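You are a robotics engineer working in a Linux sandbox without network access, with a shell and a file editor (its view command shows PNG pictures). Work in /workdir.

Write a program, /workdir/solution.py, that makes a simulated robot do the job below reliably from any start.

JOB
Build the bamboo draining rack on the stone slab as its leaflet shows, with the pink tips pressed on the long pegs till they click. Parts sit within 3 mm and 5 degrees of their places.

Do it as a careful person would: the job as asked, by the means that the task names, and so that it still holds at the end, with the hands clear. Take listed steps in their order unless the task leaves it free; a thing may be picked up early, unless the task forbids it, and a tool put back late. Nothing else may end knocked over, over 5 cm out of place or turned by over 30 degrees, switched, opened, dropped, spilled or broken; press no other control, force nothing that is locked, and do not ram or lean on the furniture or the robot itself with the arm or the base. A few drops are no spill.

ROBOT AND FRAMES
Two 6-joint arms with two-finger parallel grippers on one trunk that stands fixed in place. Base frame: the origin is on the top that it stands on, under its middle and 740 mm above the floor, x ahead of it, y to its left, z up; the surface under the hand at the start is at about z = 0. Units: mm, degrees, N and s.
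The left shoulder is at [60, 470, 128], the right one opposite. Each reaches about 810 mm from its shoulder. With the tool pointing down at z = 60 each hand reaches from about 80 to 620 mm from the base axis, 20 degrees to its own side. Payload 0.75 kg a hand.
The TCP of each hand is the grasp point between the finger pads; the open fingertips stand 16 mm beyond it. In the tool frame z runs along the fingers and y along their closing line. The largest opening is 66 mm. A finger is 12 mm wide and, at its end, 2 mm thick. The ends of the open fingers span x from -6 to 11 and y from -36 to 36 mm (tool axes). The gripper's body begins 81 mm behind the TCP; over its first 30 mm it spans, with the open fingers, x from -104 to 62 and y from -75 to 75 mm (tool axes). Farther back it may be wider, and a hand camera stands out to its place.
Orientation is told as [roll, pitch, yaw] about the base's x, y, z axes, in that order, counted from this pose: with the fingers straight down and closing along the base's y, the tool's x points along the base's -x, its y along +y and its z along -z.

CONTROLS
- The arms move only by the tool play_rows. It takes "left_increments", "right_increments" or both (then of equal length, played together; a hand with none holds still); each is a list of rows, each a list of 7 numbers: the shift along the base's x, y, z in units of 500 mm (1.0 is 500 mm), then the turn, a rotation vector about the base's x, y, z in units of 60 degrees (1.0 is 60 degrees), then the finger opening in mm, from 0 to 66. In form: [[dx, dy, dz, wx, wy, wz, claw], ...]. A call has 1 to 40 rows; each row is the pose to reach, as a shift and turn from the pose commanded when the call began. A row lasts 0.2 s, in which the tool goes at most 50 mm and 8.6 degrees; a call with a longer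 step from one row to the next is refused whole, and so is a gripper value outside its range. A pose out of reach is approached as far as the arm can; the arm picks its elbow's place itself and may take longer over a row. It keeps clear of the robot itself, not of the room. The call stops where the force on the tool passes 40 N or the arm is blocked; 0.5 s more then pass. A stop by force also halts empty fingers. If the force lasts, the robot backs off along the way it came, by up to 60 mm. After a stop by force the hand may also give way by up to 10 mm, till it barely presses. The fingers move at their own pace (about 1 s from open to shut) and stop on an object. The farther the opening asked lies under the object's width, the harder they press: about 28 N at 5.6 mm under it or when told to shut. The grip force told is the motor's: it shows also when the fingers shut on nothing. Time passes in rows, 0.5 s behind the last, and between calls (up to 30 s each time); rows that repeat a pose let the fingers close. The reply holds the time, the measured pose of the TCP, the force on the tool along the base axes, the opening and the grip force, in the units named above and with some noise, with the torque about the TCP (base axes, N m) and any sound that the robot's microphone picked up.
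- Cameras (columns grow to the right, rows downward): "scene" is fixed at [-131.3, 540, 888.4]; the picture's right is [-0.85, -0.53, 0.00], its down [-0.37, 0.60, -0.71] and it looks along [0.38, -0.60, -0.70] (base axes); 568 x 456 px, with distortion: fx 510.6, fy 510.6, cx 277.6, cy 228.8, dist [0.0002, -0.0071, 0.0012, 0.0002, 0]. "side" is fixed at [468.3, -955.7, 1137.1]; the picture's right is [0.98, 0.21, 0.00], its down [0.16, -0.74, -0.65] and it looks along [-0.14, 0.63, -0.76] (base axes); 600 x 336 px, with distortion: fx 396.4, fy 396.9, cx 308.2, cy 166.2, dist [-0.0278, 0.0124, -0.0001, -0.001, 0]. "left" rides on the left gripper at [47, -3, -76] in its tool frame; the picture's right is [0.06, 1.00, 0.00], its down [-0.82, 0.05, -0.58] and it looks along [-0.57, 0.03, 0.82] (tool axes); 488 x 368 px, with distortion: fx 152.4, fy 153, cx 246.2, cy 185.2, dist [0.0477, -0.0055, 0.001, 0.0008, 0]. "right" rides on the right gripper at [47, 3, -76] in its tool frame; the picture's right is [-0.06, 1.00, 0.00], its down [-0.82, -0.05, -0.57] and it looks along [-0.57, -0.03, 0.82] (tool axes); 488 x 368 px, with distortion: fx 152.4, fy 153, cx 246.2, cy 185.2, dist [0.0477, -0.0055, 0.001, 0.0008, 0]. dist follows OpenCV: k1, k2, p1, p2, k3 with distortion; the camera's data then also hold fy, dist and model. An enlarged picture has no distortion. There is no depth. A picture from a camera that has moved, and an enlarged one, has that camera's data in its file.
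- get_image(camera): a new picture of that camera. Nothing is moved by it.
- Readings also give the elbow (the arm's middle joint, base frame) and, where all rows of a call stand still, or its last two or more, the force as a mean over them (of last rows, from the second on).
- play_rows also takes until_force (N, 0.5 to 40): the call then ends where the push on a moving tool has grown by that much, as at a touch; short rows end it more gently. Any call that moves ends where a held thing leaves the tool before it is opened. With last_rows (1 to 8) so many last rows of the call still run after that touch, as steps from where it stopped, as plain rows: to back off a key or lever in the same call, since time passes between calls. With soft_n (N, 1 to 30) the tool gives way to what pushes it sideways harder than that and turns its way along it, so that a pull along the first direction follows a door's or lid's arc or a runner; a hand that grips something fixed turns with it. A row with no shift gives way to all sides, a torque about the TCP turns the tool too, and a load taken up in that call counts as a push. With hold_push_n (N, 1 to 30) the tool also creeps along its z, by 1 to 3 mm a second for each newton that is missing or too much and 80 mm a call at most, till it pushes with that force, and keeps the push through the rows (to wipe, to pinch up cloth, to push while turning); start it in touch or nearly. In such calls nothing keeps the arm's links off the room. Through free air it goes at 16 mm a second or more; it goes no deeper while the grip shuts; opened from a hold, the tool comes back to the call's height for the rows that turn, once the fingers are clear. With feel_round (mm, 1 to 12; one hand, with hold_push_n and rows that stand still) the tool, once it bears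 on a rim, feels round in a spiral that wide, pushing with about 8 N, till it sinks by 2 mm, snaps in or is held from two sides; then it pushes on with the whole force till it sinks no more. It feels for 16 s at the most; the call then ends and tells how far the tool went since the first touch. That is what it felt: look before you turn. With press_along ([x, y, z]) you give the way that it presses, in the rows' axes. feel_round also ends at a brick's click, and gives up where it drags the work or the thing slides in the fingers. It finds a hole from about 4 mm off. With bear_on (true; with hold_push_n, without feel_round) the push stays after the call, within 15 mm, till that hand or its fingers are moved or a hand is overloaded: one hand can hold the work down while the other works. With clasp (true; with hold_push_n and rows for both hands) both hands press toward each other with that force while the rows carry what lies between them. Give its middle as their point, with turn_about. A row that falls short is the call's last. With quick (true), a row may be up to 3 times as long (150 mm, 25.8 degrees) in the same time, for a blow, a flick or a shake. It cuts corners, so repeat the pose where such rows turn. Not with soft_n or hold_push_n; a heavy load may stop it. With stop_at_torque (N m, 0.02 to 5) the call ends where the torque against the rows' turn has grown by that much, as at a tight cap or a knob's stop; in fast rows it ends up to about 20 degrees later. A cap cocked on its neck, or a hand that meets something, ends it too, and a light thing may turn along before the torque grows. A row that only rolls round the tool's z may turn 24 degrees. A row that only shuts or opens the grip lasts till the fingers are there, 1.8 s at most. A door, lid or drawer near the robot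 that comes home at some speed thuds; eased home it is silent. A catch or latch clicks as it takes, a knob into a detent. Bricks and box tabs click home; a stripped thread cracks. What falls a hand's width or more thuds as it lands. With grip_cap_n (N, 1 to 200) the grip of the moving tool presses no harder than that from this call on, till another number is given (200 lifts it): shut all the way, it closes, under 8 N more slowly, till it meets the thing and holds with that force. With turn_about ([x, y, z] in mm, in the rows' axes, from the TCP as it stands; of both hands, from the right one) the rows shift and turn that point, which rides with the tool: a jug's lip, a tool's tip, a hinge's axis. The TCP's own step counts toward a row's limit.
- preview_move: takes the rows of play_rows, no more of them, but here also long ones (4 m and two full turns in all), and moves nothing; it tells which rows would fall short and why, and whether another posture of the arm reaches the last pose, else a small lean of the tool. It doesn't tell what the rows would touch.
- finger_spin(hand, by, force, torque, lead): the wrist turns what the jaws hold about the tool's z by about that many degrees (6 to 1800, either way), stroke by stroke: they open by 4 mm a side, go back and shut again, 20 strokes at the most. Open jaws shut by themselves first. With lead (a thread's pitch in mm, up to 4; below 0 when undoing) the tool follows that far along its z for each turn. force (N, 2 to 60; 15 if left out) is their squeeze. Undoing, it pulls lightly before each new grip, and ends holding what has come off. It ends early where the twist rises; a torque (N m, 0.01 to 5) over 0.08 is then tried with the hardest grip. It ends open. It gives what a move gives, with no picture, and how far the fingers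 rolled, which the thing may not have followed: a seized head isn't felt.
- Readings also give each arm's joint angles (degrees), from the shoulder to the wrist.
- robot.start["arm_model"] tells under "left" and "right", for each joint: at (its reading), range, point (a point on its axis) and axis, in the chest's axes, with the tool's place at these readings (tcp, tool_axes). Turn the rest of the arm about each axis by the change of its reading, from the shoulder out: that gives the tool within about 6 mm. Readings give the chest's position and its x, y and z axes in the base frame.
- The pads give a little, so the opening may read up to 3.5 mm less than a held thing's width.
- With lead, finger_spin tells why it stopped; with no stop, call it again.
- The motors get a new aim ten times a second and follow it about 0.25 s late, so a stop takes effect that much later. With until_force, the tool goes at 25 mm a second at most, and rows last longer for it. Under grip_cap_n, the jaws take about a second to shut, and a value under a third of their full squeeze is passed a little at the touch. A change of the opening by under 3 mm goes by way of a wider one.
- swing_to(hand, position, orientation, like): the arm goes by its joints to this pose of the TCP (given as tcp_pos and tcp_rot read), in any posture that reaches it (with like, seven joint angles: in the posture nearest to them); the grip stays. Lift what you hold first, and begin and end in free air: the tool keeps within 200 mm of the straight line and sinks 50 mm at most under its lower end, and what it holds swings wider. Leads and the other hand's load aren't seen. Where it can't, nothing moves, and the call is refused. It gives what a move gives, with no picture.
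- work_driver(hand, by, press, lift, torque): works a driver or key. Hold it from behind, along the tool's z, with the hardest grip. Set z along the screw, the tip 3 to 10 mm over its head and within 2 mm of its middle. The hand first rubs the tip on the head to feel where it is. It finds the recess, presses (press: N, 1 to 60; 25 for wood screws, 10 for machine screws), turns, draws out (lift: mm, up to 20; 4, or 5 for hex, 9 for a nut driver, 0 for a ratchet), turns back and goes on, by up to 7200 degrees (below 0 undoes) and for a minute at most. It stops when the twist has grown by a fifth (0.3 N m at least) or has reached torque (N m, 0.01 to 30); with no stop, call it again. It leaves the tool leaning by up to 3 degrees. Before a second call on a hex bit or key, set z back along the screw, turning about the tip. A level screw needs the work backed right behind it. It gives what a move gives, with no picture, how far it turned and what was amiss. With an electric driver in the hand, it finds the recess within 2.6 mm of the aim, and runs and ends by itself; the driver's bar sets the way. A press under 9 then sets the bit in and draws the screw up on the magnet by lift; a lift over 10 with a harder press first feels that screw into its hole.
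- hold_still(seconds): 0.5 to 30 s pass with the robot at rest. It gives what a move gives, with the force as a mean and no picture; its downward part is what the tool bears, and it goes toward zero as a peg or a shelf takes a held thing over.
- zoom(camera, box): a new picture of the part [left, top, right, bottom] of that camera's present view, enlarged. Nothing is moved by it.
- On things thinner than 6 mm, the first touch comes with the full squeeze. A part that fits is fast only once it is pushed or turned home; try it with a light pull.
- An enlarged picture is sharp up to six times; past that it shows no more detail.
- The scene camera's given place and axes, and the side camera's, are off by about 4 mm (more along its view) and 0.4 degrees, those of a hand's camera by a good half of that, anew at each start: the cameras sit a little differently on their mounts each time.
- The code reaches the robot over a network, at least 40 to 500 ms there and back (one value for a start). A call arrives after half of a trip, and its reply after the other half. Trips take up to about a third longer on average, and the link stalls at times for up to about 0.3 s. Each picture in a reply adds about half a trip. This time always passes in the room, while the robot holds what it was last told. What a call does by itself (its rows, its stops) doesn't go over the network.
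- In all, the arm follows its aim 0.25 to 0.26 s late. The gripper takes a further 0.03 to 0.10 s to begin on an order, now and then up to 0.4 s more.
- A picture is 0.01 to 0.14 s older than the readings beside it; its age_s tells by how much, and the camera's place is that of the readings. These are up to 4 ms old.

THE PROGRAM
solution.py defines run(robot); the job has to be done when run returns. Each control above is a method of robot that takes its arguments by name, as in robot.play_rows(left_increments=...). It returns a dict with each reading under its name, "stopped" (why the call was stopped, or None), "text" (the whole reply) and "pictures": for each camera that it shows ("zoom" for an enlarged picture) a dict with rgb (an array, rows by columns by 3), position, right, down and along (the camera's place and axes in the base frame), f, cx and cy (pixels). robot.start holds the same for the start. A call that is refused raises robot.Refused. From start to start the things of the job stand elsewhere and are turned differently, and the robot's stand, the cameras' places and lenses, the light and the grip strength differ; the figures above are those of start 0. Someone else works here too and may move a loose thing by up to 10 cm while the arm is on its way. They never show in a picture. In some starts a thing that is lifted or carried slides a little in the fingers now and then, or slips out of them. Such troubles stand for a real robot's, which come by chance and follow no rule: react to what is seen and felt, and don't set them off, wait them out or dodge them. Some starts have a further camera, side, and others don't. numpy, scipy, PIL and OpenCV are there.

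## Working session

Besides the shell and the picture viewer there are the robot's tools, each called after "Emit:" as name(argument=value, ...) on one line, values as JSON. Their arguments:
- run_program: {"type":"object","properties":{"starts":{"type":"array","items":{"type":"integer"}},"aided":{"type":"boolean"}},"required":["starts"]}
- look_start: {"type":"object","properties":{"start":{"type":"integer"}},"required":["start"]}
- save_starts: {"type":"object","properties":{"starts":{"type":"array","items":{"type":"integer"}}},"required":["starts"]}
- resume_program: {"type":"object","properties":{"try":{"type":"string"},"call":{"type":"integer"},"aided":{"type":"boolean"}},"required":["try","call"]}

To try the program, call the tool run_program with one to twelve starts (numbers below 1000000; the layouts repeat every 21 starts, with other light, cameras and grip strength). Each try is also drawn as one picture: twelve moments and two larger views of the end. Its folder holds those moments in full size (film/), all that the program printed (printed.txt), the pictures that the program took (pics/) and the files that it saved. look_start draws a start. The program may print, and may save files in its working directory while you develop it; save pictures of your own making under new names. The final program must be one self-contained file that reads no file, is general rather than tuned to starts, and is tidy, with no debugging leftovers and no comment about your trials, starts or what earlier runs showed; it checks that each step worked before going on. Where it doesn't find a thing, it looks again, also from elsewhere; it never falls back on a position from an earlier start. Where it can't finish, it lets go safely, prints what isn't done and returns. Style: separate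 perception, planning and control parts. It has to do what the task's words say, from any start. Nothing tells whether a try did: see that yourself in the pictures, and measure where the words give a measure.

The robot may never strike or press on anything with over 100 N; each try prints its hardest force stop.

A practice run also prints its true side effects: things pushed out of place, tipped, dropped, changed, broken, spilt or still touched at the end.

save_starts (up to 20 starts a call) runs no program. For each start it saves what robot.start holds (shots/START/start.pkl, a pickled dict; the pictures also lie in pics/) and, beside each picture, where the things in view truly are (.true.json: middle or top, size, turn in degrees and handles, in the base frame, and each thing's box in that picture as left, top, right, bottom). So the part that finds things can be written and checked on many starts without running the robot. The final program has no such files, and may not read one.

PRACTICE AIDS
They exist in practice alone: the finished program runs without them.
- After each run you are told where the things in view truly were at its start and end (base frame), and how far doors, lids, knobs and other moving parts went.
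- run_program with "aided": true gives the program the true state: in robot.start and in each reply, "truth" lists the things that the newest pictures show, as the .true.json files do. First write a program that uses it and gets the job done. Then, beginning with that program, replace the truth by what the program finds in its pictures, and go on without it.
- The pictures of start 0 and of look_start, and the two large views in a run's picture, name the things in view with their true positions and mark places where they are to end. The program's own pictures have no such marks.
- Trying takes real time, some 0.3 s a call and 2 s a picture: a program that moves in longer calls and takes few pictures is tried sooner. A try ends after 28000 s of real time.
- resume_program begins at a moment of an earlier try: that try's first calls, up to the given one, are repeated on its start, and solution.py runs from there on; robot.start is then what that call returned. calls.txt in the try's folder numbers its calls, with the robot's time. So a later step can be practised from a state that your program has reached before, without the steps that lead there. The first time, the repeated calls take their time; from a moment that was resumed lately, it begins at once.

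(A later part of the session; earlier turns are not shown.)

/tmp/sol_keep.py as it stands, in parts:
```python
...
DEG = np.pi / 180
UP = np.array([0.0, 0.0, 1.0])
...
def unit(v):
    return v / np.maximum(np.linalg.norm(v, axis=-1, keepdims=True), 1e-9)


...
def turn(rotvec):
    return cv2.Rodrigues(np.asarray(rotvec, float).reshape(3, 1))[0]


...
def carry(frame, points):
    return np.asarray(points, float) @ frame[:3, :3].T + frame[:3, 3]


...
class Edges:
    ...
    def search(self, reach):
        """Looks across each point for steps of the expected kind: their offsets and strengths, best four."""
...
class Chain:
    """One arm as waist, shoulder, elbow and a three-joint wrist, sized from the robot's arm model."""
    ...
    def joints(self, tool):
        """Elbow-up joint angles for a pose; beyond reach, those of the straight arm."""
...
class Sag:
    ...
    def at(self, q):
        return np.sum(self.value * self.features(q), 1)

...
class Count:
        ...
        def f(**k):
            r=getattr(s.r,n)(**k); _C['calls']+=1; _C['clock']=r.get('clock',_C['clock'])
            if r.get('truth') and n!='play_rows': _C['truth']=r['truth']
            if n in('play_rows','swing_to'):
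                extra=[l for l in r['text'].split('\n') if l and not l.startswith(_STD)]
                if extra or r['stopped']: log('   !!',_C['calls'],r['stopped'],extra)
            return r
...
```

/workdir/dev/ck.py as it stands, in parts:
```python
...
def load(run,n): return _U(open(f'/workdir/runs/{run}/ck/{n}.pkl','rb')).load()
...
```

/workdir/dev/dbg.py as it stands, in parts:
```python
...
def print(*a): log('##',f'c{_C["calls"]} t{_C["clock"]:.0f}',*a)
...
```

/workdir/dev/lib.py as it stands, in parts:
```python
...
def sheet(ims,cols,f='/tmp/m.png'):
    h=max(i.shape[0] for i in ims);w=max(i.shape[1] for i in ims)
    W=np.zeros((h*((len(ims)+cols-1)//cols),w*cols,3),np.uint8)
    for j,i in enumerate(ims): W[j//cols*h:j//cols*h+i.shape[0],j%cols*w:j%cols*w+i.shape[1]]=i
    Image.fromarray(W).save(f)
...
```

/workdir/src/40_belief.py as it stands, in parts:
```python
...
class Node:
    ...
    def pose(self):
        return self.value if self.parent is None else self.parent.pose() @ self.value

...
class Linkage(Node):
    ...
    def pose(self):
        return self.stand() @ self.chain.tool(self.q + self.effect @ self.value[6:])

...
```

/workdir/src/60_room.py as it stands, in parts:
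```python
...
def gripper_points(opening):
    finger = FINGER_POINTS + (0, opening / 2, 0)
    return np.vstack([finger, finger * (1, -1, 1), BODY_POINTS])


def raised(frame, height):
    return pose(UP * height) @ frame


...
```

```bash
cd /workdir && cat src/55_find.py src/10_shapes.py
```

```text
# ======================================================================== perception: finding things

CELL, CORNER, CELLS = 3.0, np.array([-240.0, -780.0]), (360, 522)
LEAFLET_SLOPE = 1.5
GRID = np.moveaxis(np.mgrid[:CELLS[0], :CELLS[1]], 0, -1) * CELL + CORNER


def cells_of(points):
    index = np.clip(np.rint((points[..., :2] - CORNER) / CELL).astype(int), 0, np.array(CELLS) - 1)
    return index[..., 0], index[..., 1]


def ramp(value, start, end):
    return np.clip((value - start) / (end - start), 0, 1)


def disc(radius):
    return cv2.getStructuringElement(cv2.MORPH_ELLIPSE, (2 * int(radius) + 1,) * 2)


def box_points(low, high, step):
    """Points on the faces of a box."""
    axes = [np.linspace(a, b, int(np.ceil((b - a) / step)) + 1) for a, b in zip(low, high)]
    grid = np.stack(np.meshgrid(*axes), -1).reshape(-1, 3)
    return grid[np.any(((grid == low) | (grid == high)) & (np.array(high) > low), 1)]


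def column(x, y, radius, low, high):
    angles = np.arange(12) * 30 * DEG
    return np.array([(x + radius * np.cos(a), y + radius * np.sin(a), z) for a in angles for z in (low, high)])


def solids_of(thing):
    """A thing as convex pieces, each given by its corners in the base frame."""
    pieces = [box_points(low, high, 1e3) for low, high in thing.shape.boxes]
    pieces += [column(x, y, max(r0, r1), z0, z1) for x, y, r0, z0, r1, z1, _ in thing.shape.cones]
    return [carry(thing.pose(), piece) for piece in pieces]


class View:
    """A picture kept with its eye, and sorted into materials by its hues against the table's."""

    def __init__(self, eye, picture, table=None):
        self.eye, self.picture, self.stance = eye, picture, eye.stance()
        self.table = self.table_tone() if table is None else table
        level, warm, green = np.moveaxis(picture.tones - self.table, -1, 0)
        plain = ramp(np.abs(green), 0.07, 0.04)
        self.level = np.where(warm < 0.25, level, np.nan)
        materials = {
            TABLE: ramp(np.abs(warm), 0.065, 0.045) * plain * ramp(level, -0.4, -0.3),
            STONE: ramp(np.abs(warm), 0.12, 0.07) * plain * ramp(level, -0.6, -0.45),
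            BAMBOO: ramp(warm, 0.25, 0.45) * ramp(warm, 1.25, 1.1) * ramp(green, -0.03, 0.02) * ramp(green, 0.35, 0.25),
            PINK: ramp(warm, 0.08, 0.18) * ramp(warm, 0.75, 0.6) * ramp(green + 0.15 * warm, -0.005, -0.04) * ramp(level, -0.5, -0.35),
            WHITE: ramp(warm, 0.035, 0.075) * ramp(warm, 0.35, 0.25) * plain * ramp(level, -0.6, -0.45),
            GREEN: ramp(level, -0.12, -0.24) * ramp(green - 0.15 * warm, 0.02, 0.06) * ramp(np.abs(warm), 0.3, 0.15)}
        self.materials = {material: share.astype(np.float16) for material, share in materials.items()}

    def table_tone(self):
        """The table is the coolest of the large, light surfaces."""
        picture = self.picture
        spots = np.mgrid[0:560:8, -480:480:8, 0:1].reshape(3, -1).T
        pixels, shown = self.pixels(spots)
        pixels = np.rint(pixels[shown]).astype(int)
        tones = picture.tones[pixels[:, 1], pixels[:, 0]] if shown.sum() > 60 else picture.tones[picture.hidden == 0]
        tones = tones[tones[:, 0] > np.percentile(tones[:, 0], 70) - 0.3]
        return np.median(tones[np.abs(tones[:, 1] - np.percentile(tones[:, 1], 30)) < 0.03], 0)

    def camera(self):
        return self.eye.camera_at(self.stance)

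    def pixels(self, points):
        seen = carry(inverse(self.camera()), points)
        pixels = self.picture.project(seen)
        return pixels, self.picture.shows(pixels) & (seen[..., 2] > 10)

    def layer(self, image, height):
        """An image laid on a level plane over the grid; NaN where it shows that plane badly or not at all."""
        points = np.dstack([GRID, np.full(CELLS, height)])
        pixels, shown = self.pixels(points)
        sight = self.camera()[:3, 3] - points
        distance = np.linalg.norm(sight, axis=-1)
        shown &= (sight[..., 2] > 0.45 * distance) & (distance < 4.2 * self.picture.focal[0])
        return np.where(shown, Picture.sample(image.astype(np.float32), pixels), np.nan)

    def silhouettes(self, things):
        """Where known things are in the picture: the distance to their far side, and where their material shows."""
        camera, depth = self.camera(), np.zeros(self.picture.hidden.shape, np.float32)
        borne_out = np.zeros(depth.shape, np.uint8)
        for thing in things:
            own = np.zeros_like(depth)
            for solid in solids_of(thing):
                seen = carry(inverse(camera), solid)
                if seen[:, 2].min() > 10:
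                    outline = np.rint(np.clip(self.picture.project(seen), -3000, 3000)).astype(np.int32)
                    cv2.fillConvexPoly(own, cv2.convexHull(outline), float(np.linalg.norm(seen, axis=1).max() + 20))
            borne_out |= (own > 0) & (self.materials[thing.shape.material] > 0.4)
            depth = np.maximum(depth, own)
        return cv2.dilate(depth, disc(4)), cv2.dilate(borne_out, disc(4))

    def agreement(self, things, thing):
        """The share of a thing's pixels that have its material, and how like its expected shading they are."""
        camera, picture = self.camera(), self.picture
        corners = self.pixels(carry(thing.pose(), box_points(thing.shape.low, thing.shape.high, 40)))[0]
        low, high = np.clip(corners.min(0), 0, picture.size - 1), np.clip(corners.max(0), 0, picture.size - 1)
        step = max(1, np.sqrt(np.prod(high - low) / 5000))
        pixels = np.rint(np.mgrid[low[0]:high[0] + 0.1:step, low[1]:high[1] + 0.1:step].reshape(2, -1).T).astype(int)
        rays = picture.rays(pixels) @ camera[:3, :3].T
        _, owner, _, tones = trace([(other.shape, other.pose()) for other in things], camera[:3, 3], rays)
        own = (owner == things.index(thing)) & picture.shows(pixels)
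        if own.sum() < 12:
            return None
        x, y = pixels[own].T
        expected, actual = (level - level.mean() for level in (tones[own, 0], picture.tones[y, x, 0]))
        return float(self.materials[thing.shape.material][y, x].mean()), float(unit(expected) @ unit(actual))


def known_mean(values, axis, default):
    """The mean of the values that aren't NaN, and their share."""
    known = np.isfinite(values)
    count = known.sum(axis)
    return np.where(count > 0, np.where(known, values, 0).sum(axis) / np.maximum(count, 1), default), known.mean(axis)


def fused(views, pick, height):
    return known_mean(np.array([view.layer(pick(view), height) for view in views]), 0, np.nan)[0]


def peaks(scores, spots, least, apart, most=8):
    """Indices of the best scores, no two of whose spots lie close together."""
    found = []
    for index in np.argsort(-scores)[:2000]:
        if scores[index] < least or len(found) == most:
            break
        if all(np.linalg.norm(spots[index] - spots[other]) > apart for other in found):
            found.append(index)
    return found


def patch(xs, ys):
    return np.array([(x, y) for x in xs for y in ys], float)


def sweep(layer, spots, groups, step):
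    """For each yaw in steps of degrees, the layer's values at each group of points laid on each spot."""
    flat_layer, origin = np.pad(layer, 60, constant_values=np.nan).astype(np.float32), np.array(cells_of(spots)).T + 60
    for yaw in np.arange(0, 180, step) * DEG:
        offsets = [np.rint(group @ turn(UP * yaw)[:2, :2].T / CELL).astype(int) @ (flat_layer.shape[1], 1) for group in groups]
        yield yaw, [flat_layer.ravel()[(origin @ (flat_layer.shape[1], 1))[:, None] + offset] for offset in offsets]


def best_poses(results, spots, least, apart):
    yaws, scores = (np.array(values) for values in zip(*results))
    return [flat(*spots[i], 0, yaws[scores[:, i].argmax()]) for i in peaks(scores.max(0), spots, least, apart)]


def find_blocks(views, region, material, length, width, height, hole=0.0):
    """Likely poses of a block of one material."""
    def shade(view):
        return np.where(view.materials[BAMBOO] > 0.3, np.nan, view.materials[GREEN]) if material == GREEN else view.materials[material]

    layer = fused(views, shade, 0.7 * height)
    near = cv2.dilate((layer > 0.6).astype(np.uint8), disc(hole / CELL + 2 * (hole > 0))) > 0
    spots = GRID[::2, ::2][(near & region)[::2, ::2]]
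    if not len(spots):
        return []
    along, across = np.linspace(-1, 1, 13) * (length / 2 - 7), np.linspace(-1, 1, 2 + 2 * (width > 30)) * max(width / 2 - 7, 2)
    inner, gap = patch(along, across), 6 + 0.35 * height
    groups = [inner[np.linalg.norm(inner, axis=1) >= hole + 3 * (hole > 0)]]
    groups += [patch(side * (length / 2 + gap + np.array([0, 4])), across) for side in (-1, 1)]
    groups += [patch(along, [side * (width / 2 + gap)]) for side in (-1, 1)] + [patch((-7, 7), (-7, 7))]
    results = []
    for yaw, values in sweep(layer, spots, groups, 3 if length > 200 else 5):
        inside, seen = known_mean(values[0], 1, 0)
        outside = [known_mean(group, 1, 0.3 if material == GREEN else 1)[0] for group in values[1:]]
        spill = 0.5 * np.maximum(outside[0], outside[1]) + 0.25 * (outside[2] + outside[3]) + 0.4 * outside[4] * (hole > 0)
        results.append((yaw, inside - spill - 0.8 * np.maximum((0.6 if material == GREEN else 0.95) - seen, 0)))
    return best_poses(results, spots, 0.55, 22)


def find_slabs(views, region):
    """Likely poses of a rectangle that is darker than the table all round."""
    layer = fused(views, lambda view: view.level, SLAB_TOP)
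    stony = cv2.blur(np.nan_to_num(fused(views, lambda view: view.materials[STONE], SLAB_TOP), nan=0.7), (41, 41))
    spots = GRID[::3, ::3][((stony > 0.45) & region & np.isfinite(layer))[::3, ::3]]
    if not len(spots):
        return []
    groups = [group for side in (-1, 1) for gap in (-9, 14)
              for group in (patch(np.linspace(-140, 140, 7), [side * (80 + gap)]), patch([side * (160 + gap)], np.linspace(-60, 60, 4)))]
    results = []
    for yaw, values in sweep(layer, spots, groups, 5):
        steps = [values[i + 2] - values[i] for i in (0, 1, 4, 5)]
        sides = np.array([np.nan_to_num(np.where(step > 0.42, 0, np.clip(step / 0.1, -1, 1)), nan=0.3).mean(1) for step in steps])
        results.append((yaw, 0.6 * sides.mean(0) + 0.4 * sides.min(0)))
    return best_poses(results, spots, 0.4, 40)[:3]


def smoothed(layer, radius):
    kernel = disc(radius / CELL).astype(np.float32)
    return cv2.filter2D(np.nan_to_num(layer).astype(np.float32), -1, kernel / kernel.sum())


def find_tips(views, region):
    layer = fused(views, lambda view: view.materials[PINK], TIP_HEIGHT / 2)
    scores = (1.4 * smoothed(layer, 7) - 1.5 * smoothed(layer, 27))[region]
    return [flat(*GRID[region][i]) for i in peaks(scores, GRID[region], 0.45, 15)]


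def find_cups(views, region):
    layers = [fused(views, lambda view: view.materials[WHITE], height) for height in (15, 55, 100)]
    inner = np.array([smoothed(layer, CUP_RADIUS - 2) for layer in layers])
    outer = np.array([smoothed(layer, 2.5 * CUP_RADIUS) for layer in layers])
    scores = (0.5 * (inner.min(0) + inner.mean(0)) - 0.8 * outer.mean(0))[region]
    return [flat(*GRID[region][i]) for i in peaks(scores, GRID[region], 0.15, 25, 6)]


def find(kind, views, region):
    """Likely poses, best first, of a kind of thing that stands on the table within a region of the grid."""
    if kind in ("slab", "tip", "cup"):
        return {"slab": find_slabs, "tip": find_tips, "cup": find_cups}[kind](views, region)
    shape = SHAPES[kind]
    length, width, _ = shape.high - shape.low
    return find_blocks(views, region, shape.material, length, width, shape.boxes[:, 1, 2].max(), 22.4 * (kind == "plate"))


def carve(views, things):
    """The height of what is neither table nor a known thing: space that no view sees through."""
    levels = np.r_[8:100:12, 110:290:20]
    points = np.stack(np.broadcast_arrays(*np.moveaxis(GRID[1::3, 1::3, None], -1, 0), levels), -1).reshape(-1, len(levels), 3)
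    free, blocked = np.zeros(points.shape[:2], bool), np.zeros(points.shape[:2], bool)
    for view in views:
        depth, borne_out = view.silhouettes(things)
        bare = cv2.medianBlur((view.materials[TABLE] > 0.5).astype(np.uint8), 3)
        bare = cv2.erode(cv2.morphologyEx(borne_out | bare, cv2.MORPH_OPEN, disc(4)), disc(1))
        pixels, shown = view.pixels(points)
        x, y = np.moveaxis(np.clip(np.rint(pixels), 0, view.picture.size - 1).astype(int), -1, 0)
        behind = (depth[y, x] > 0) & (np.linalg.norm(points - view.camera()[:3, 3], axis=-1) > depth[y, x])
        free |= shown & (bare[y, x] > 0) & ~behind
        blocked |= shown & (bare[y, x] == 0) & (depth[y, x] == 0)
    standing = np.logical_and.accumulate(blocked & ~free, axis=1).sum(1)
    heights = np.r_[0, levels + np.gradient(levels) / 2][standing].reshape(CELLS[0] // 3, -1)
    return lean_leaflets(np.kron(heights, np.ones((3, 3))), views)


def lean_leaflets(heights, views):
    """Views from the front can't see through the space over a sheet that leans back; this clears it."""
    paper = smoothed(fused(views, lambda view: view.materials[WHITE], 10), 75) > 0.3
    solid = cv2.morphologyEx((heights > 0).astype(np.uint8), cv2.MORPH_CLOSE, np.ones((1, 13), np.uint8))
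    solid &= cv2.dilate(paper.astype(np.uint8), disc(45 / CELL))
    sheet = cv2.morphologyEx(solid, cv2.MORPH_OPEN, np.ones((25, 45), np.uint8))
    sheet = (cv2.dilate(sheet, np.ones((13, 7), np.uint8)) & solid) > 0
    count = np.cumsum(sheet, 0)
    behind = (count - np.maximum.accumulate(np.where(sheet, 0, count), 0)) * CELL
    return np.where(sheet, np.minimum(10 + LEAFLET_SLOPE * behind, 260), heights).astype(np.float32)

# ======================================================================== perception: shapes

def tone(rgb):
    """Brightness and two hues on a log scale, so that exposure and colour cast only shift them."""
    logs = np.log(np.asarray(rgb, np.float32) + 10)
    return logs @ np.array([[1 / 6, 1, -0.7], [1 / 6, 0, 1.4], [1 / 6, -1, -0.7]], np.float32)


TABLE, STONE, BAMBOO, PINK, WHITE, GREEN, STEEL = range(7)
TONES = tone([(150, 152, 155), (88, 90, 94), (205, 152, 85), (210, 145, 140), (215, 212, 208),
              (58, 68, 64), (150, 150, 150)])


class Shape:
    """A rigid part as boxes and upright cones, with points along the edges that it can show."""

    STEP = 1.5

    def __init__(self, material):
        self.material = material
        self.boxes, self.cones, self.holes, self.rows = [], [], [], []

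    def add_box(self, low, high):
        self.boxes.append((low, high))

    def add_point(self, corner, along, face, other, fillet):
        """A point of the edge, rounded by the fillet, between two faces with the given normals."""
        face, other = np.array(face, float), np.array(other, float)
        self.rows.append(np.r_[corner - fillet * (face + other) / (1 + face @ other), along, face, other, fillet, 0])

    def add_line(self, start, end, face, other, fillet, margin=1.0):
        start, end = np.array(start, float), np.array(end, float)
        along = unit(end - start)
        for s in np.arange(margin + self.STEP / 2, np.linalg.norm(end - start) - margin, self.STEP):
            self.add_point(start + s * along, along, face, other, fillet)

    def add_ring(self, x, y, z, radius, face=(0, 1), other=(0, 1), fillet=0.0):
        """A circular edge; the normals of its faces are given as (outward, upward)."""
        count = int(max(12, 2 * np.pi * radius / self.STEP))
        for angle in np.arange(count) * 2 * np.pi / count:
            out = np.array([np.cos(angle), np.sin(angle), 0])
            self.add_point(out * radius + (x, y, z), np.cross(UP, out), out * face[0] + UP * face[1],
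                           out * other[0] + UP * other[1], fillet)

    def add_hole(self, x, y, z, radius, through=1e4):
        self.holes.append((x, y, z, radius, through))
        self.add_ring(x, y, z, radius)

    def add_turned(self, x, y, profile, material=None):
        """A turned solid from its profile of (radius, height, fillet), bottom first."""
        normals = [(0, -1)]
        for (r0, z0, f0), (r1, z1, f1) in zip(profile, profile[1:]):
            normals.append(unit(np.array([z1 - z0, r0 - r1], float)))
            if z1 > z0:
                self.cones.append((x, y, r0, z0, r1, z1, self.material if material is None else material))
            if z1 > z0 and r0 == r1:
                for z in np.arange(z0 + f0 + self.STEP / 2, z1 - f1, self.STEP):
                    self.rows += [np.r_[x, y, z, UP, np.zeros(6), r0, side] for side in (-1, 1)]
        for (radius, z, fillet), face, other in zip(profile, normals, normals[1:] + [(0, 1)]):
            self.add_ring(x, y, z, radius, face, other, fillet)

    def add_prism(self, outline, half_width, fillet):
        """The edges of an anticlockwise outline in x and z, drawn out along y."""
        corners = np.array([(x, 0, z) for x, z in outline], float)
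        across = np.array([0.0, 1.0, 0.0])
        for before, here, after in zip(np.roll(corners, 1, 0), corners, np.roll(corners, -1, 0)):
            face, last = unit(np.cross(across, after - here)), unit(np.cross(across, here - before))
            for side in (-across, across):
                self.add_line(here + side * half_width, after + side * half_width, face, side, fillet)
            if last @ (after - here) < 0:
                self.add_line(here - across * half_width, here + across * half_width, face, last, fillet)

    def add_block(self, half_length, half_width, height, fillet):
        self.add_box((-half_length, -half_width, 0), (half_length, half_width, height))
        self.add_prism([(-half_length, 0), (half_length, 0), (half_length, height), (-half_length, height)],
                       half_width, fillet)

    def finish(self):
        self.rows = np.array(self.rows)
        self.rank = (np.arange(len(self.rows)) * 0.381966) % 1
        self.fillet = np.where(self.rows[:, 13] == 0, self.rows[:, 12], 0)
        self.boxes = np.array(self.boxes, float).reshape(-1, 2, 3)
        corners = [c for box in self.boxes for c in box]
        for x, y, r0, z0, r1, z1, _ in self.cones:
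            corners += [(x - max(r0, r1), y - max(r0, r1), z0), (x + max(r0, r1), y + max(r0, r1), z1)]
        self.low, self.high = np.min(corners, 0), np.max(corners, 0)
        self.middle = (self.low + self.high) / 2
        return self

    def edges(self, eye):
        """Edge points and their tangents as seen from the eye, in the part's frame, and which show both faces."""
        centre, along, face, other = (self.rows[:, i:i + 3] for i in (0, 3, 6, 9))
        radius, side = self.rows[:, 12:13], self.rows[:, 13:14]
        sight = eye - centre
        normal, outward = unit(np.cross(along, sight)), unit(face + other)
        normal *= np.where(side != 0, side, np.sign(np.sum(normal * outward, 1, keepdims=True)))
        both = (np.sum(face * sight, 1) > 0) & (np.sum(other * sight, 1) > 0)
        normal[both] = outward[both]
        return centre + radius * normal, along, both & (np.sum(face * other, 1) < 0.99)

    @staticmethod
    def enter(low, high, eye, rays):
        """Which rays meet a box, at what distance and through the face of which axis."""
        a, b = (low - eye) / rays, (high - eye) / rays
        near, far = np.minimum(a, b), np.maximum(a, b)
        first = np.maximum(np.maximum(near[:, 0], near[:, 1]), near[:, 2])
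        last = np.minimum(np.minimum(far[:, 0], far[:, 1]), far[:, 2])
        return (first < last) & (last > 0), first, near

    def cast(self, eye, rays):
        """For each ray: distance to the first hit, the normal there and the material."""
        depth = np.full(len(rays), np.inf)
        normal = np.zeros((len(rays), 3))
        material = np.full(len(rays), self.material)
        for low, high in self.boxes:
            meets, first, near = self.enter(low, high, eye, rays)
            hit = np.flatnonzero(meets & (first < depth))
            depth[hit], normal[hit] = first[hit], -np.eye(3)[near[hit].argmax(1)] * np.sign(rays[hit])
        for x, y, r0, z0, r1, z1, stuff in self.cones:
            origin = eye - (x, y, z0)
            slope = (r1 - r0) / (z1 - z0)
            base = r0 + slope * origin[2]
            a = rays[:, 0] ** 2 + rays[:, 1] ** 2 - (slope * rays[:, 2]) ** 2
            b = rays[:, :2] @ origin[:2] - base * slope * rays[:, 2]
            square = b * b - a * (origin[:2] @ origin[:2] - base * base)
            wall = (-b - np.sqrt(np.abs(square))) / np.where(np.abs(a) < 1e-12, 1e-12, a)
            height = origin[2] + wall * rays[:, 2]
            hit = (square > 0) & (height > 0) & (height < z1 - z0) & (wall > 0) & (wall < depth)
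            outward = unit(origin[:2] + wall[hit, None] * rays[hit, :2])
            depth[hit], material[hit] = wall[hit], stuff
            normal[hit] = unit(np.c_[outward, np.full(len(outward), -slope)])
            for level, radius, sign in ((z1 - z0, r1, 1), (0, r0, -1)):
                lid = (level - origin[2]) / rays[:, 2]
                inside = np.sum((origin[:2] + lid[:, None] * rays[:, :2]) ** 2, 1) < radius ** 2
                hit = inside & (lid > 0) & (lid < depth)
                depth[hit], normal[hit], material[hit] = lid[hit], UP * sign, stuff
        hit = np.flatnonzero(np.isfinite(depth))
        points = eye + depth[hit, None] * rays[hit]
        for x, y, z, radius, through in self.holes:
            inside = (np.hypot(points[:, 0] - x, points[:, 1] - y) < radius) & (np.abs(points[:, 2] - z) < 0.1)
            normal[hit[inside]] = -UP
            leave = points[inside] - rays[hit[inside]] / rays[hit[inside], 2:] * through
            depth[hit[inside][np.hypot(leave[:, 0] - x, leave[:, 1] - y) < radius]] = np.inf
        return depth, normal, material


SLAB_TOP, PIN_HEIGHT, PIN_X, GAUGE = 14.0, 8.0, 112.5, 50.0
RAIL_HEIGHT, NOTCH_FLOOR, NOTCHES, DOWEL_X, DOWEL_HEIGHT = 24.0, 16.0, (-135.0, -90.0, -45.0, 0.0), 95.0, 13.0
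BAR_HEIGHT, BAR_LAP, PLATE_HEIGHT = 20.0, 6.0, 14.0
LONG_PEG, SHORT_PEG, SPIGOT, PEG_FOOT = 125.0, 80.0, 10.0, 20.0
HOLDER_TOP, HOLDER_FLOOR, HOLDER_PITCH, HOLDER_ROWS = 26.0, 6.0, 41.0, 22.0
TIP_RADIUS, TIP_HEIGHT = 8.5, 18.5
CUP_RADIUS, CUP_HEIGHT = 21.7, 105.0
EASED = 0.6


def slab_shape():
    shape = Shape(STONE)
    shape.add_box((-160, -80, 4), (160, 80, SLAB_TOP))
    for s in (-1, 1):
        shape.add_line((-160, s * 80, SLAB_TOP), (160, s * 80, SLAB_TOP), UP, (0, s, 0), 2.5, 6)
        shape.add_line((s * 160, -80, SLAB_TOP), (s * 160, 80, SLAB_TOP), UP, (s, 0, 0), 2.5, 6)
        for x in (-PIN_X, PIN_X):
            shape.add_turned(x, s * GAUGE, [(3, SLAB_TOP, 0), (3, SLAB_TOP + PIN_HEIGHT, 1)], STEEL)
    return shape.finish()


def rail_shape():
    shape = Shape(BAMBOO)
    outline, ends = [(-155, 0), (155, 0), (155, RAIL_HEIGHT)], [155]
    for x in NOTCHES[::-1]:
        high, low = x + 10.35, x - 10.35
        outline += [(high, RAIL_HEIGHT), (high, NOTCH_FLOOR), (low, NOTCH_FLOOR), (low, RAIL_HEIGHT)]
        ends += [high, low]
        shape.add_hole(x, 0, NOTCH_FLOOR, 6.5)
    shape.add_prism(outline + [(-155, RAIL_HEIGHT)], 11, EASED)
    shape.add_box((-155, -11, 0), (155, 11, NOTCH_FLOOR))
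    for high, low in np.reshape(ends + [-155], (-1, 2)):
        shape.add_box((low, -11, 0), (high, 11, RAIL_HEIGHT))
    shape.add_turned(DOWEL_X, 0, [(4, RAIL_HEIGHT, 0), (4, RAIL_HEIGHT + DOWEL_HEIGHT, 1.2)])
    return shape.finish()


def bar_shape():
    shape = Shape(BAMBOO)
    outline = [(72, 0), (72, BAR_HEIGHT), (-72, BAR_HEIGHT), (-72, 0)]
    for x in (-GAUGE, GAUGE):
        outline += [(x - 11.5, 0), (x - 11.5, BAR_LAP), (x + 11.5, BAR_LAP), (x + 11.5, 0)]
        shape.add_hole(x, 0, BAR_HEIGHT, 6.5, BAR_HEIGHT - BAR_LAP)
    shape.add_prism(outline, 10, EASED)
    shape.add_box((-72, -10, BAR_LAP), (72, 10, BAR_HEIGHT))
    for low, high in ((-72, -GAUGE - 11.5), (11.5 - GAUGE, GAUGE - 11.5), (GAUGE + 11.5, 72)):
        shape.add_box((low, -10, 0), (high, 10, BAR_LAP))
    return shape.finish()


def plate_shape():
    shape = Shape(BAMBOO)
    shape.add_block(72, 29, PLATE_HEIGHT, EASED)
    for x, radius in ((-GAUGE, 4.6), (0, 22.4), (GAUGE, 4.6)):
        shape.add_hole(x, 0, PLATE_HEIGHT, radius, PLATE_HEIGHT)
    return shape.finish()


def peg_shape(length):
    shape = Shape(BAMBOO)
    neck = length - SPIGOT
    top = [(6, neck, 1.0), (4, neck, 0), (4, length, 1.2)] if length == LONG_PEG else [(6, length, 1.8)]
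    shape.add_turned(0, 0, [(6, 0, 1.8)] + top)
    return shape.finish()


def holder_shape():
    shape = Shape(GREEN)
    shape.add_block(75.5, 37, HOLDER_TOP, 0.0)
    return shape.finish()


def tip_shape():
    shape = Shape(PINK)
    shape.add_turned(0, 0, [(TIP_RADIUS, 0, 0.5), (TIP_RADIUS, TIP_HEIGHT - 4, 0.5), (4.5, TIP_HEIGHT, 0.5)])
    return shape.finish()


def cup_shape():
    shape = Shape(WHITE)
    shape.add_turned(0, 0, [(CUP_RADIUS, 0, 2), (CUP_RADIUS, CUP_HEIGHT, 0.6)])
    shape.add_hole(0, 0, CUP_HEIGHT, 18)
    return shape.finish()


SHAPES = {"slab": slab_shape(), "rail": rail_shape(), "bar": bar_shape(), "plate": plate_shape(),
          "long peg": peg_shape(LONG_PEG), "short peg": peg_shape(SHORT_PEG), "holder": holder_shape(),
          "tip": tip_shape(), "cup": cup_shape()}
```

```bash
cd /workdir && cat dev/x9.py dev/lib.py && python3 - <<'E'
import pickle,re,numpy as np
S=pickle.load(open('runs/025_start3/p.pkl','rb'))
print(len(S))
import collections
c=collections.Counter()
for g,n,t in S:
    if t: c[re.sub(r'[\d.]+','N',str(t).split('(',1)[1])[:150]]+=1
for k,v in c.most_common(): print(v,k)
print([t for g,n,t in S if t][3])
E
```

```text
import pickle
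def run(robot):
    arm=Arm(robot,Belief(),'right'); arm.grip=37; rng=np.random.default_rng(1); out=[]
    arm.anchor(arm.joints_for(view_pose(arm,40,300,0,200))); arm.set_grip(37)
    while len(out)<420:
        b=rng.uniform(-25,110)*DEG; r=rng.uniform(108,175); tilt=rng.choice([0,9,18,27,36,-12,-22,-32,-40]); yaw=rng.uniform(-np.pi,np.pi)
        g=flat(60+r*np.cos(b),-470+r*np.sin(b),0,yaw)@grasp_of(HOLDS['tip'],0,tilt)
        if awkwardness(arm.chain,g)>=FAR or arm.chain.margin(arm.chain.joints(raised(g,130)))<0: continue
        ts=[raised(g,h) for h in range(130,-1,-5)]
        first=arm.commands_for([arm.chain.joints(ts[0])]); first=first[::-(len(first)//6+1)][::-1]
        try: rep=robot.preview_move(right_increments=arm.rows_to(first+ts))
        except robot.Refused as e: continue
        out.append((g,len(first),rep.get('right hand would fall short')))
    pickle.dump(out,open('p.pkl','wb'))
import os; os.environ['OMP_NUM_THREADS']='1'; os.environ['OPENBLAS_NUM_THREADS']='1'
import sys,json,glob,pickle,time,numpy as np,cv2
from PIL import Image
for _f in sorted(glob.glob('/workdir/src/*.py')): exec(compile(open(_f).read(),_f,'exec'))
np.set_printoptions(precision=2,suppress=True,linewidth=170)
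def rd(r,side): return pose(r[side+'_tcp_pos'],Rotation.from_euler('xyz',r[side+'_tcp_rot'],degrees=True).as_matrix()@TOOL_DOWN)
def sheet(ims,cols,f='/tmp/m.png'):
    h=max(i.shape[0] for i in ims);w=max(i.shape[1] for i in ims)
    W=np.zeros((h*((len(ims)+cols-1)//cols),w*cols,3),np.uint8)
    for j,i in enumerate(ims): W[j//cols*h:j//cols*h+i.shape[0],j%cols*w:j%cols*w+i.shape[1]]=i
    Image.fromarray(W).save(f)
def plot(series,f='/tmp/m.png',w=1500,h=150):
    ims=[]
    for name,ys in series:
        ys=[np.asarray(y,float) for y in ys]; lo=min(np.nanmin(y) for y in ys); hi=max(np.nanmax(y) for y in ys)+1e-9
        im=np.full((h,w,3),255,np.uint8); cv2.rectangle(im,(0,0),(w-1,h-1),(0,0,0))
        Y=lambda v:int(h-8-(v-lo)/(hi-lo)*(h-16))
        if lo<0<hi: cv2.line(im,(0,Y(0)),(w,Y(0)),(200,200,200))
        for y,c in zip(ys,[(0,0,255),(255,0,0),(0,160,0),(200,0,200),(0,170,170),(120,120,0)]):
            pts=[(int(10+i*(w-20)/max(1,len(y)-1)),Y(v)) for i,v in enumerate(y) if np.isfinite(v)]
            for a,b in zip(pts,pts[1:]): cv2.line(im,a,b,c,1,cv2.LINE_AA)
            for a in pts: cv2.circle(im,a,2,c,-1)
        cv2.putText(im,f'{name} [{lo:.2f},{hi:.2f}]',(4,14),0,.5,(0,0,0)); ims.append(im)
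    sheet(ims,1,f)
def truth(k):
    th={}
    for f in glob.glob(f'/workdir/shots/{k}/pics/*.true.json'):
        for t in json.load(open(f))['things']: th[(t['name'],tuple(t['centre']))]=t
    return truth_of(th.values())
def truth_of(things):
    out=[];pegs=[]
    for t in things:
        n=t['name'];c=t['centre'];y=t['yaw']*DEG
        kind={'drip slab':'slab','notched rail':'rail','cross bar':'bar','cup plate':'plate','chopstick cup':'cup','peg tip':'tip'}.get(n,n)
        if kind not in SHAPES: continue
        if kind in('bar','plate'): y+=np.pi/2
        out.append([kind,flat(c[0],c[1],t['foot_top_z'][0],y)])
        if 'peg' in kind: pegs.append((c[0],c[1],y))
    if len(pegs)==8:
        m=np.mean(pegs,0); out.append(['holder',flat(m[0],m[1],0,m[2]+np.pi/2)])
    return out
def overlay(belief,picture,camera,wanted=None,k=1.5,text=''):
    im=cv2.resize(picture.rgb,None,fx=k,fy=k,interpolation=cv2.INTER_CUBIC)
    m=cv2.resize(picture.hidden,None,fx=k,fy=k,interpolation=cv2.INTER_NEAREST)>0
    im[m,2]=np.minimum(im[m,2].astype(int)+60,255)
    e=belief.edges(picture,camera,wanted or belief.things)
    if len(e):
        off,st=e.search(4); met=np.any((st>0)&(np.abs(off)<.4+2.2*e.noise[:,None]),1)
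        for px,ok in zip(e.pixels,met): cv2.circle(im,tuple((((px+.5)*k-.5)*16).astype(int)),16,(0,255,0) if ok else (255,0,0),-1,cv2.LINE_AA,4)
    cv2.putText(im,text,(4,im.shape[0]-8),0,.5,(255,255,0))
    return im
def survey_log(k): return pickle.load(open(f'/workdir/runs/{"011" if k<10 else "012"}_start{k}/log.pkl','rb'))
class Replay:
    def __init__(s,start,log): s.start=start; s.log=log; s.i=0
    def next(s): s.i+=1; return s.log[s.i-1][2]
    def get_image(s,**k): return s.next()
    def zoom(s,**k): return s.next()
def replay(k,each):
    S,log=survey_log(k); rob=Replay(S,log); B=Belief(); arms={s:Arm(rob,B,s) for s in('right','left')}; cal=[]
    while rob.i<len(log):
        n,kw,r=log[rob.i]
        if n=='play_rows':
            side=list(kw)[0].split('_')[0]; rob.i+=1; arms[side].eye.follow(reading(r,side),r[side+'_grip_width'])
        elif n=='zoom': cal.append(arms[kw['camera']].eye.calibrate())
        else: a=arms[kw['camera']]; each(B,a,a.eye.shot())
    return B,arms,cal
def views(k):
    cams=pickle.load(open('/workdir/dev/views.pkl','rb'))[k]; out=[]
    replay(k,lambda B,arm,pic:out.append(pic)); return list(zip(out,cams))
420
156 row N: the arm would meet the robot's body; short by N mm and N degrees; no clear posture reaches the last pose from here; it does with the tool turne
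113 row N: the arm would meet the robot's body; short by N mm and N degrees; no clear posture reaches the last pose from here)
9 row N: the arm would meet the robot's body; short by N mm and N degrees; another posture of the arm reaches the last pose)
row 15, 16, 17, 18, 19, 20, 21, 22, 23, 24, 25, 26, 27, 28, 29, 30, 31 (row 15: the arm would meet the robot's body; short by 4.0 mm and 0.0 degrees; no clear posture reaches the last pose from here)
```

```bash
cd /workdir && grep -n "PICK\|##\|!!\|BARRED" runs/023_start3/log.txt | grep -n -A4 "tip at" | cut -c1-260 | sed -n 1,30p; cat dev/f.sh; grep -h "!!" runs/023_*/log.txt | sed 's/[0-9.]\+/N/g' | cut -c1-220 | sort | uniq -c | sort -rn | head
```

```text
125:727:PICK c912 t1386 right tip at [ 520. -451.   -0.] cost 1.5 tilt 9 yaw 0 spin 75
126-740:   !! 929 None ['heard: snap']
127:747:PICK c936 t1431 right tip at [ 384. -461.    0.] cost 1.6 tilt 0 yaw 90 spin 120
128-761:   !! 953 None ['heard: snap']
129:768:PICK c960 t1474 right tip at [ 485. -361.    0.] cost 2.4 tilt 0 yaw -120 spin -225
130-781:   !! 978 None ['heard: snap']
131:788:PICK c985 t1525 right tip at [ 179. -442.    0.] cost 4.7 tilt 32 yaw 45 spin 75
132-789:## c987 t1531 setback: the right arm fell short of its aim
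133:792:PICK c990 t1532 right tip at [ 179. -442.    0.] cost 4.7 tilt 32 yaw 45 spin 75
134-793:## c992 t1537 setback: the right arm fell short of its aim
135:796:PICK c995 t1538 right tip at [ 179. -442.    0.] cost 4.7 tilt 32 yaw 45 spin 75
136-797:## c997 t1543 setback: the right arm fell short of its aim
137:800:PICK c1000 t1544 right tip at [ 179. -442.    0.] cost 4.7 tilt 32 yaw 45 spin 75
138-801:## c1002 t1549 setback: the right arm fell short of its aim
139:804:PICK c1005 t1550 right tip at [ 179. -442.    0.] cost 4.7 tilt 32 yaw 45 spin 75
140-805:## c1007 t1555 setback: the right arm fell short of its aim
141:808:PICK c1010 t1556 right tip at [ 179. -442.    0.] cost 4.7 tilt 32 yaw 45 spin 75
142-809:## c1012 t1561 setback: the right arm fell short of its aim
143:812:PICK c1015 t1562 right tip at [ 179. -442.    0.] cost 4.7 tilt 32 yaw 45 spin 75
144-813:## c1017 t1567 setback: the right arm fell short of its aim
145:816:PICK c1020 t1568 right tip at [ 179. -442.    0.] cost 4.7 tilt 32 yaw 45 spin 75
146-817:## c1022 t1573 setback: the right arm fell short of its aim
147:820:PICK c1025 t1574 right tip at [ 179. -442.    0.] cost 4.7 tilt 32 yaw 45 spin 75
148-821:## c1027 t1579 setback: the right arm fell short of its aim
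149:824:PICK c1030 t1580 right tip at [ 179. -442.    0.] cost 4.7 tilt 32 yaw 45 spin 75
150-825:## c1032 t1585 setback: the right arm fell short of its aim
151:828:PICK c1035 t1586 right tip at [ 179. -442.    0.] cost 4.7 tilt 32 yaw 45 spin 75
152-829:## c1037 t1591 setback: the right arm fell short of its aim
153:832:PICK c1040 t1592 right tip at [ 179. -442.    0.] cost 4.7 tilt 32 yaw 45 spin 75
154-833:## c1042 t1597 setback: the right arm fell short of its aim
f () 
{ 
    awk -v a=$2 -v b=$3 '/^== checkpoint/{c=$3} {if(c>=a&&c<b)print}' runs/023_start$1/log.txt | grep -av BARRED | cut -c1-135
}
     31    !! N None ['heard: snap']
      1    !! N stopped in row N (left hand): the held thing left the tool; the commanded pose is now the measured one ['stopped in row N (left hand): the held thing left the tool; the commanded pose is now the measured one']
```

```bash
cd /workdir && cat > /tmp/a.py <<'E'
exec(open('/workdir/dev/lib.py').read())
S=pickle.load(open('runs/025_start3/p.pkl','rb'))
st=pickle.load(open('shots/3/start.pkl','rb'))
ch=Chain(st['arm_model']['right'],np.array(st['chest position']))
print(ch.shoulder,ch.upper,ch.fore,ch.hand)
D=[]
for g,n,t in S:
    if not t: D.append((g,0,False)); continue
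    rows=[int(x) for x in re.findall(r'\d+',t.split('(')[0])]
    r0=int(re.search(r'\(row (\d+)',t).group(1)); sh=float(re.search(r'short by ([\d.]+)',t).group(1))
    rr=[r for r in rows if r>n]
    if not rr: D.append((g,0,False)); continue
    # contiguous tail
    k=rr[0]
    if r0<=n+1 : D.append((g,None,True)); continue
    h=130-5*(k-n-1)+sh
    D.append((g,h,True))
print(sum(d[1] is None for d in D), sum(d[2] and d[1] is not None for d in D), sum(not d[2] for d in D))
pickle.dump(D,open('/tmp/D.pkl','wb'))
P=gripper_points(37)
ims=[]
for rot in (0,1):
    H=np.full((150,150),250.)
    for g,h,b in D:
        if h is None: continue
        T=raised(g,h); p=carry(T,P)-np.r_[ch.shoulder[:2],0]
        if rot: p=p@turn(UP*ch.joints(T)[0])
        i=np.rint(p[:,:2]/3+75).astype(int); ok=np.all((i>=0)&(i<150),1)
        np.minimum.at(H,(i[ok,0],i[ok,1]),p[ok,2])
    H=cv2.erode(H,np.ones((2,2)))
    im=cv2.applyColorMap(np.clip(H,0,255).astype(np.uint8),cv2.COLORMAP_JET)[...,::-1]
    im=cv2.resize(im,None,fx=5,fy=5,interpolation=cv2.INTER_NEAREST).copy()
    for r in (50,100,150): cv2.circle(im,(377,377),int(r/3*5),(255,255,255))
    ims.append(im[::-1,::-1])
sheet(ims,2)
E
python3 /tmp/a.py
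```

```text
[  60.  -470.1  127.9] 305.92458220940665 299.94109421684783 199.7246855048218
0 278 142
```

View /tmp/m.png

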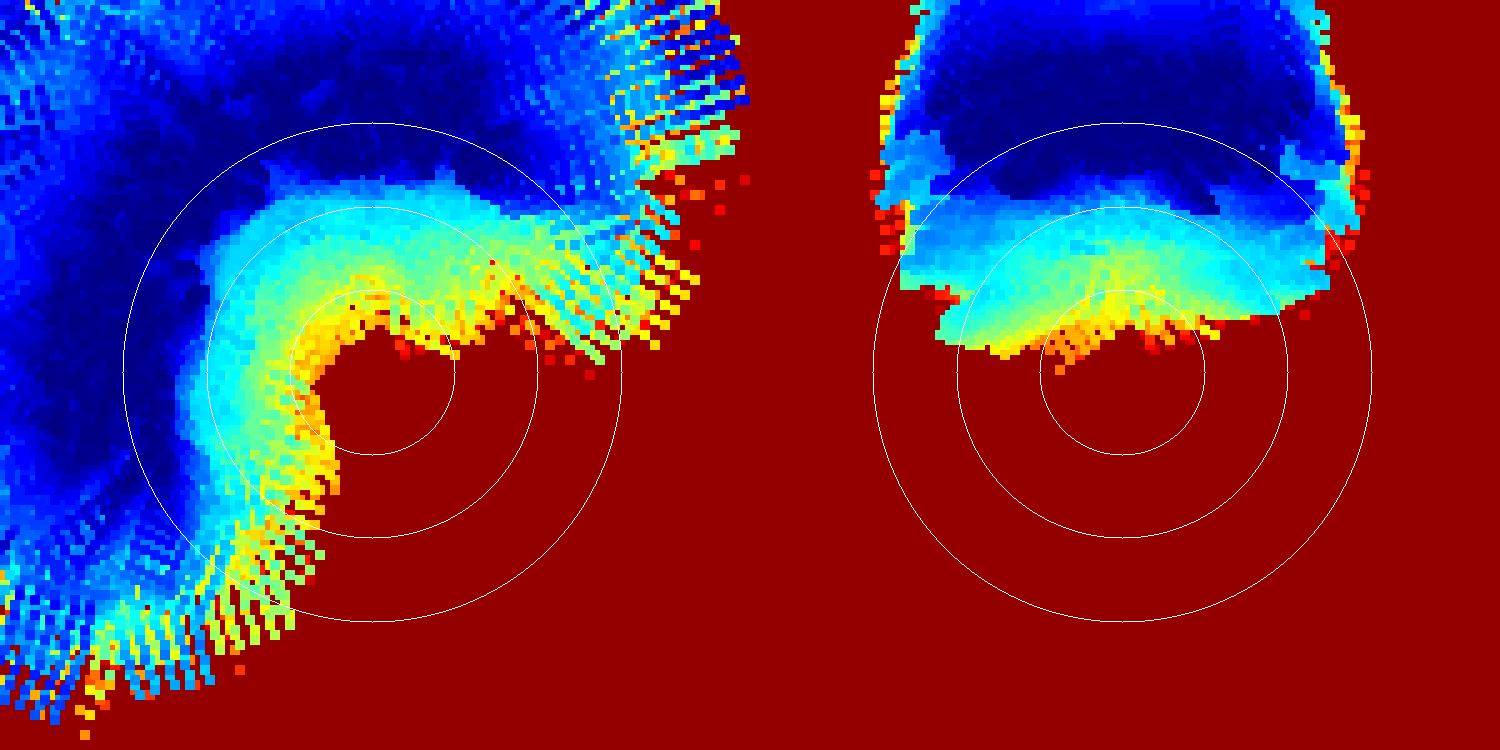

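```bash
cd /workdir && cat > /tmp/b.py <<'E'
exec(open('/workdir/dev/lib.py').read())
from scipy.optimize import least_squares
D=pickle.load(open('/tmp/D.pkl','rb'))
T=np.array([pose((-60,470,0))@raised(g,h) for g,h,b in D]); B=np.array([b for g,h,b in D])
# simple look: tcp radius/height at the critical pose, by tilt
c=T[B]
r=np.hypot(c[:,0,3],c[:,1,3]); z=c[:,2,3]
def sd_box(p,lo,hi):
    q=np.maximum(lo-p,p-hi); return np.linalg.norm(np.maximum(q,0),axis=-1)+np.minimum(q.max(-1),0)
def sd_cyl(p,r,top):
    q=np.stack([np.hypot(p[...,0],p[...,1])-r,p[...,2]-top],-1); return np.linalg.norm(np.maximum(q,0),axis=-1)+np.minimum(q.max(-1),0)
def pts(P): return np.einsum('nij,kj->nki',T[:,:3,:3],P)+T[:,None,:3,3]
def fit(name,f,x0):
    def res(x):
        d=f(x); return np.where(B,d,np.minimum(d,0))
    best=None; rng=np.random.default_rng(0)
    for i in range(6):
        s=least_squares(res,np.array(x0,float)+rng.normal(size=len(x0))*6*(i>0),loss='soft_l1',f_scale=1.5,max_nfev=60)
        if best is None or s.cost<best.cost: best=s
    e=res(best.x); print(name,best.x.round(0),'pct',np.percentile(np.abs(e[B]),[50,90,99]).round(1),'min',e.min().round(1),'max',e.max().round(1))
zs=np.linspace(0,1,14)[:,None]
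def caps(x,sd): # two capsules on the axis
    out=[]
    for z0,z1,r in np.reshape(x,(-1,3)):
        out.append(sd(pts(np.array([0,0,z0])+zs*np.array([0,0,z1-z0]))).min(1)-r)
    return np.min(out,0)
fit('caps/box',lambda x:caps(x[3:],lambda p:sd_box(p,np.array([-150,-x[1],-100]),np.array([x[0],x[1],x[2]]))),[70,70,70,0,-60,30,-90,-150,50])
fit('caps/cyl',lambda x:caps(x[2:],lambda p:sd_cyl(p,x[0],x[1])),[70,70,0,-60,30,-90,-150,50])
G=pts(gripper_points(37)[::2])
fit('mesh/box',lambda x:sd_box(G,np.array([-150,-x[1],-100]),np.array([x[0],x[1],x[2]])).min(1)-x[3],[70,70,70,10])
fit('mesh/cyl',lambda x:sd_cyl(G,x[0],x[1]).min(1)-x[2],[70,70,10])
fit('mesh/cyl2',lambda x:np.minimum(sd_cyl(G,x[0],x[1]),sd_cyl(G,x[3],x[4])).min(1)-x[2],[90,70,10,40,150])
E
python3 /tmp/b.py
```

```text
caps/box [  12.    9.   38.  -20.  -35.  141.  -44. -149.  151.] pct [ 3.9  9.1 16.1] min -17.6 max 14.4
caps/cyl [115.  85. -10. -48.  29. -47. -67.  43.] pct [ 2.8  7.2 15.3] min -15.5 max 17.7
mesh/box [181. 174. 161. -74.] pct [ 2.5  8.  15. ] min -18.6 max 24.8
mesh/cyl [144. 120. -32.] pct [ 2.2  4.6 13.6] min -13.6 max 23.8
mesh/cyl2 [198. 173. -85. 126. 243.] pct [2.  4.5 9.2] min -13.6 max 5.4
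```

```bash
cd /workdir && sed -i '/^fit(/d;/^G=/d' /tmp/b.py && cat > /tmp/c.py <<'E'
exec(open('/tmp/b.py').read())
G=pts(gripper_points(37)[::2])
def sph(p,x): return np.linalg.norm(p-np.array([x[0],0,x[1]]),axis=-1)-x[2]
fit('mesh/sphere',lambda x:sph(G,x).min(1),[0,30,120])
fit('caps/sphere',lambda x:caps(x[3:],lambda p:sph(p,x)),[0,30,80,0,-60,30,-90,-150,50])
def cone(p,x):
    r=np.hypot(p[...,0]-x[0],p[...,1]); return (r-x[1])*np.cos(x[2]*DEG)+(p[...,2]-80)*np.sin(x[2]*DEG)
fit('mesh/cone',lambda x:cone(G,x).min(1),[0,110,40])
# which gripper point is nearest
x=[0,110,40]
c=T[B]; 
for t in c[:40]:
    d=np.r_[-t[:2,3],0]; d=t[:3,:3].T@unit(d)
    print(f'r {np.hypot(*t[:2,3]):.0f} bear {np.arctan2(t[1,3],t[0,3])/DEG:.0f} z {t[2,3]:.0f} toward base in tool axes',d.round(2))
E
python3 /tmp/c.py
```

```text
mesh/sphere [  2.  17. 126.] pct [ 4.   8.8 15.4] min -23.7 max 9.4
caps/sphere [   0.   34.  583.  -18.  -52. -430.  -47. -150. -418.] pct [ 4.1  9.3 15.3] min -18.7 max 13.2
mesh/cone [ -1. 100.  26.] pct [ 6.9 16.6 27.8] min -34.9 max 19.1
r 136 bear 18 z 99 toward base in tool axes [-0.18  0.98  0.03]
r 147 bear 32 z 83 toward base in tool axes [0.51 0.86 0.  ]
r 132 bear 49 z 100 toward base in tool axes [0.58 0.82 0.  ]
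r 126 bear 3 z 104 toward base in tool axes [ 0.05  1.   -0.01]
r 139 bear 13 z 41 toward base in tool axes [-0.88  0.45  0.14]
r 164 bear 87 z 32 toward base in tool axes [-0.1  -0.99 -0.06]
r 117 bear 16 z 100 toward base in tool axes [0.68 0.6  0.42]
r 122 bear 55 z 95 toward base in tool axes [0.76 0.12 0.64]
r 156 bear 4 z 72 toward base in tool axes [-0.26 -0.95 -0.16]
r 138 bear 29 z 96 toward base in tool axes [0.65 0.64 0.41]
r 134 bear 2 z 91 toward base in tool axes [ 0.04 -1.   -0.03]
r 153 bear 28 z 83 toward base in tool axes [ 0.49 -0.8  -0.36]
r 124 bear 8 z 100 toward base in tool axes [-0.94 -0.32  0.15]
r 142 bear 20 z 84 toward base in tool axes [ 0.32 -0.92  0.2 ]
r 153 bear 95 z 54 toward base in tool axes [-0.09 -1.   -0.03]
r 138 bear -17 z 93 toward base in tool axes [-0.41 -0.91 -0.09]
r 160 bear 43 z 50 toward base in tool axes [-0.44 -0.89  0.07]
r 144 bear 84 z 77 toward base in tool axes [0.09 0.99 0.07]
r 128 bear 30 z 102 toward base in tool axes [-0.09  1.    0.01]
r 149 bear 102 z 69 toward base in tool axes [-0.07 -1.   -0.04]
r 132 bear 58 z 95 toward base in tool axes [-0.17 -0.98 -0.07]
r 108 bear 44 z 103 toward base in tool axes [-0.58  0.81  0.09]
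r 168 bear 4 z 27 toward base in tool axes [ 0.23 -0.97 -0.12]
r 129 bear 110 z 94 toward base in tool axes [0.96 0.26 0.  ]
r 160 bear 54 z 64 toward base in tool axes [-0.21 -0.97 -0.08]
r 134 bear 21 z 95 toward base in tool axes [-0.44 -0.86 -0.27]
r 159 bear 11 z 35 toward base in tool axes [-0.16 -0.98 -0.07]
r 117 bear 100 z 106 toward base in tool axes [-0.11 -0.99 -0.02]
r 149 bear -10 z 84 toward base in tool axes [-0.41 -0.85 -0.34]
r 120 bear -18 z 105 toward base in tool axes [-0.04 -1.    0.01]
r 133 bear 52 z 96 toward base in tool axes [-0.27  0.93 -0.23]
r 149 bear -13 z 76 toward base in tool axes [ 0.28 -0.96 -0.04]
r 129 bear 14 z 101 toward base in tool axes [0.29 0.96 0.06]
r 146 bear 64 z 67 toward base in tool axes [-0.62  0.79  0.  ]
r 154 bear 32 z 72 toward base in tool axes [ 0.28 -0.96 -0.04]
r 138 bear 26 z 96 toward base in tool axes [-0.02 -1.   -0.02]
r 140 bear -10 z 90 toward base in tool axes [ 0.62 -0.74  0.25]
r 140 bear 96 z 91 toward base in tool axes [0.52 0.85 0.11]
r 124 bear 38 z 98 toward base in tool axes [0.93 0.06 0.37]
r 158 bear -19 z 67 toward base in tool axes [-0.52  0.85 -0.11]
```

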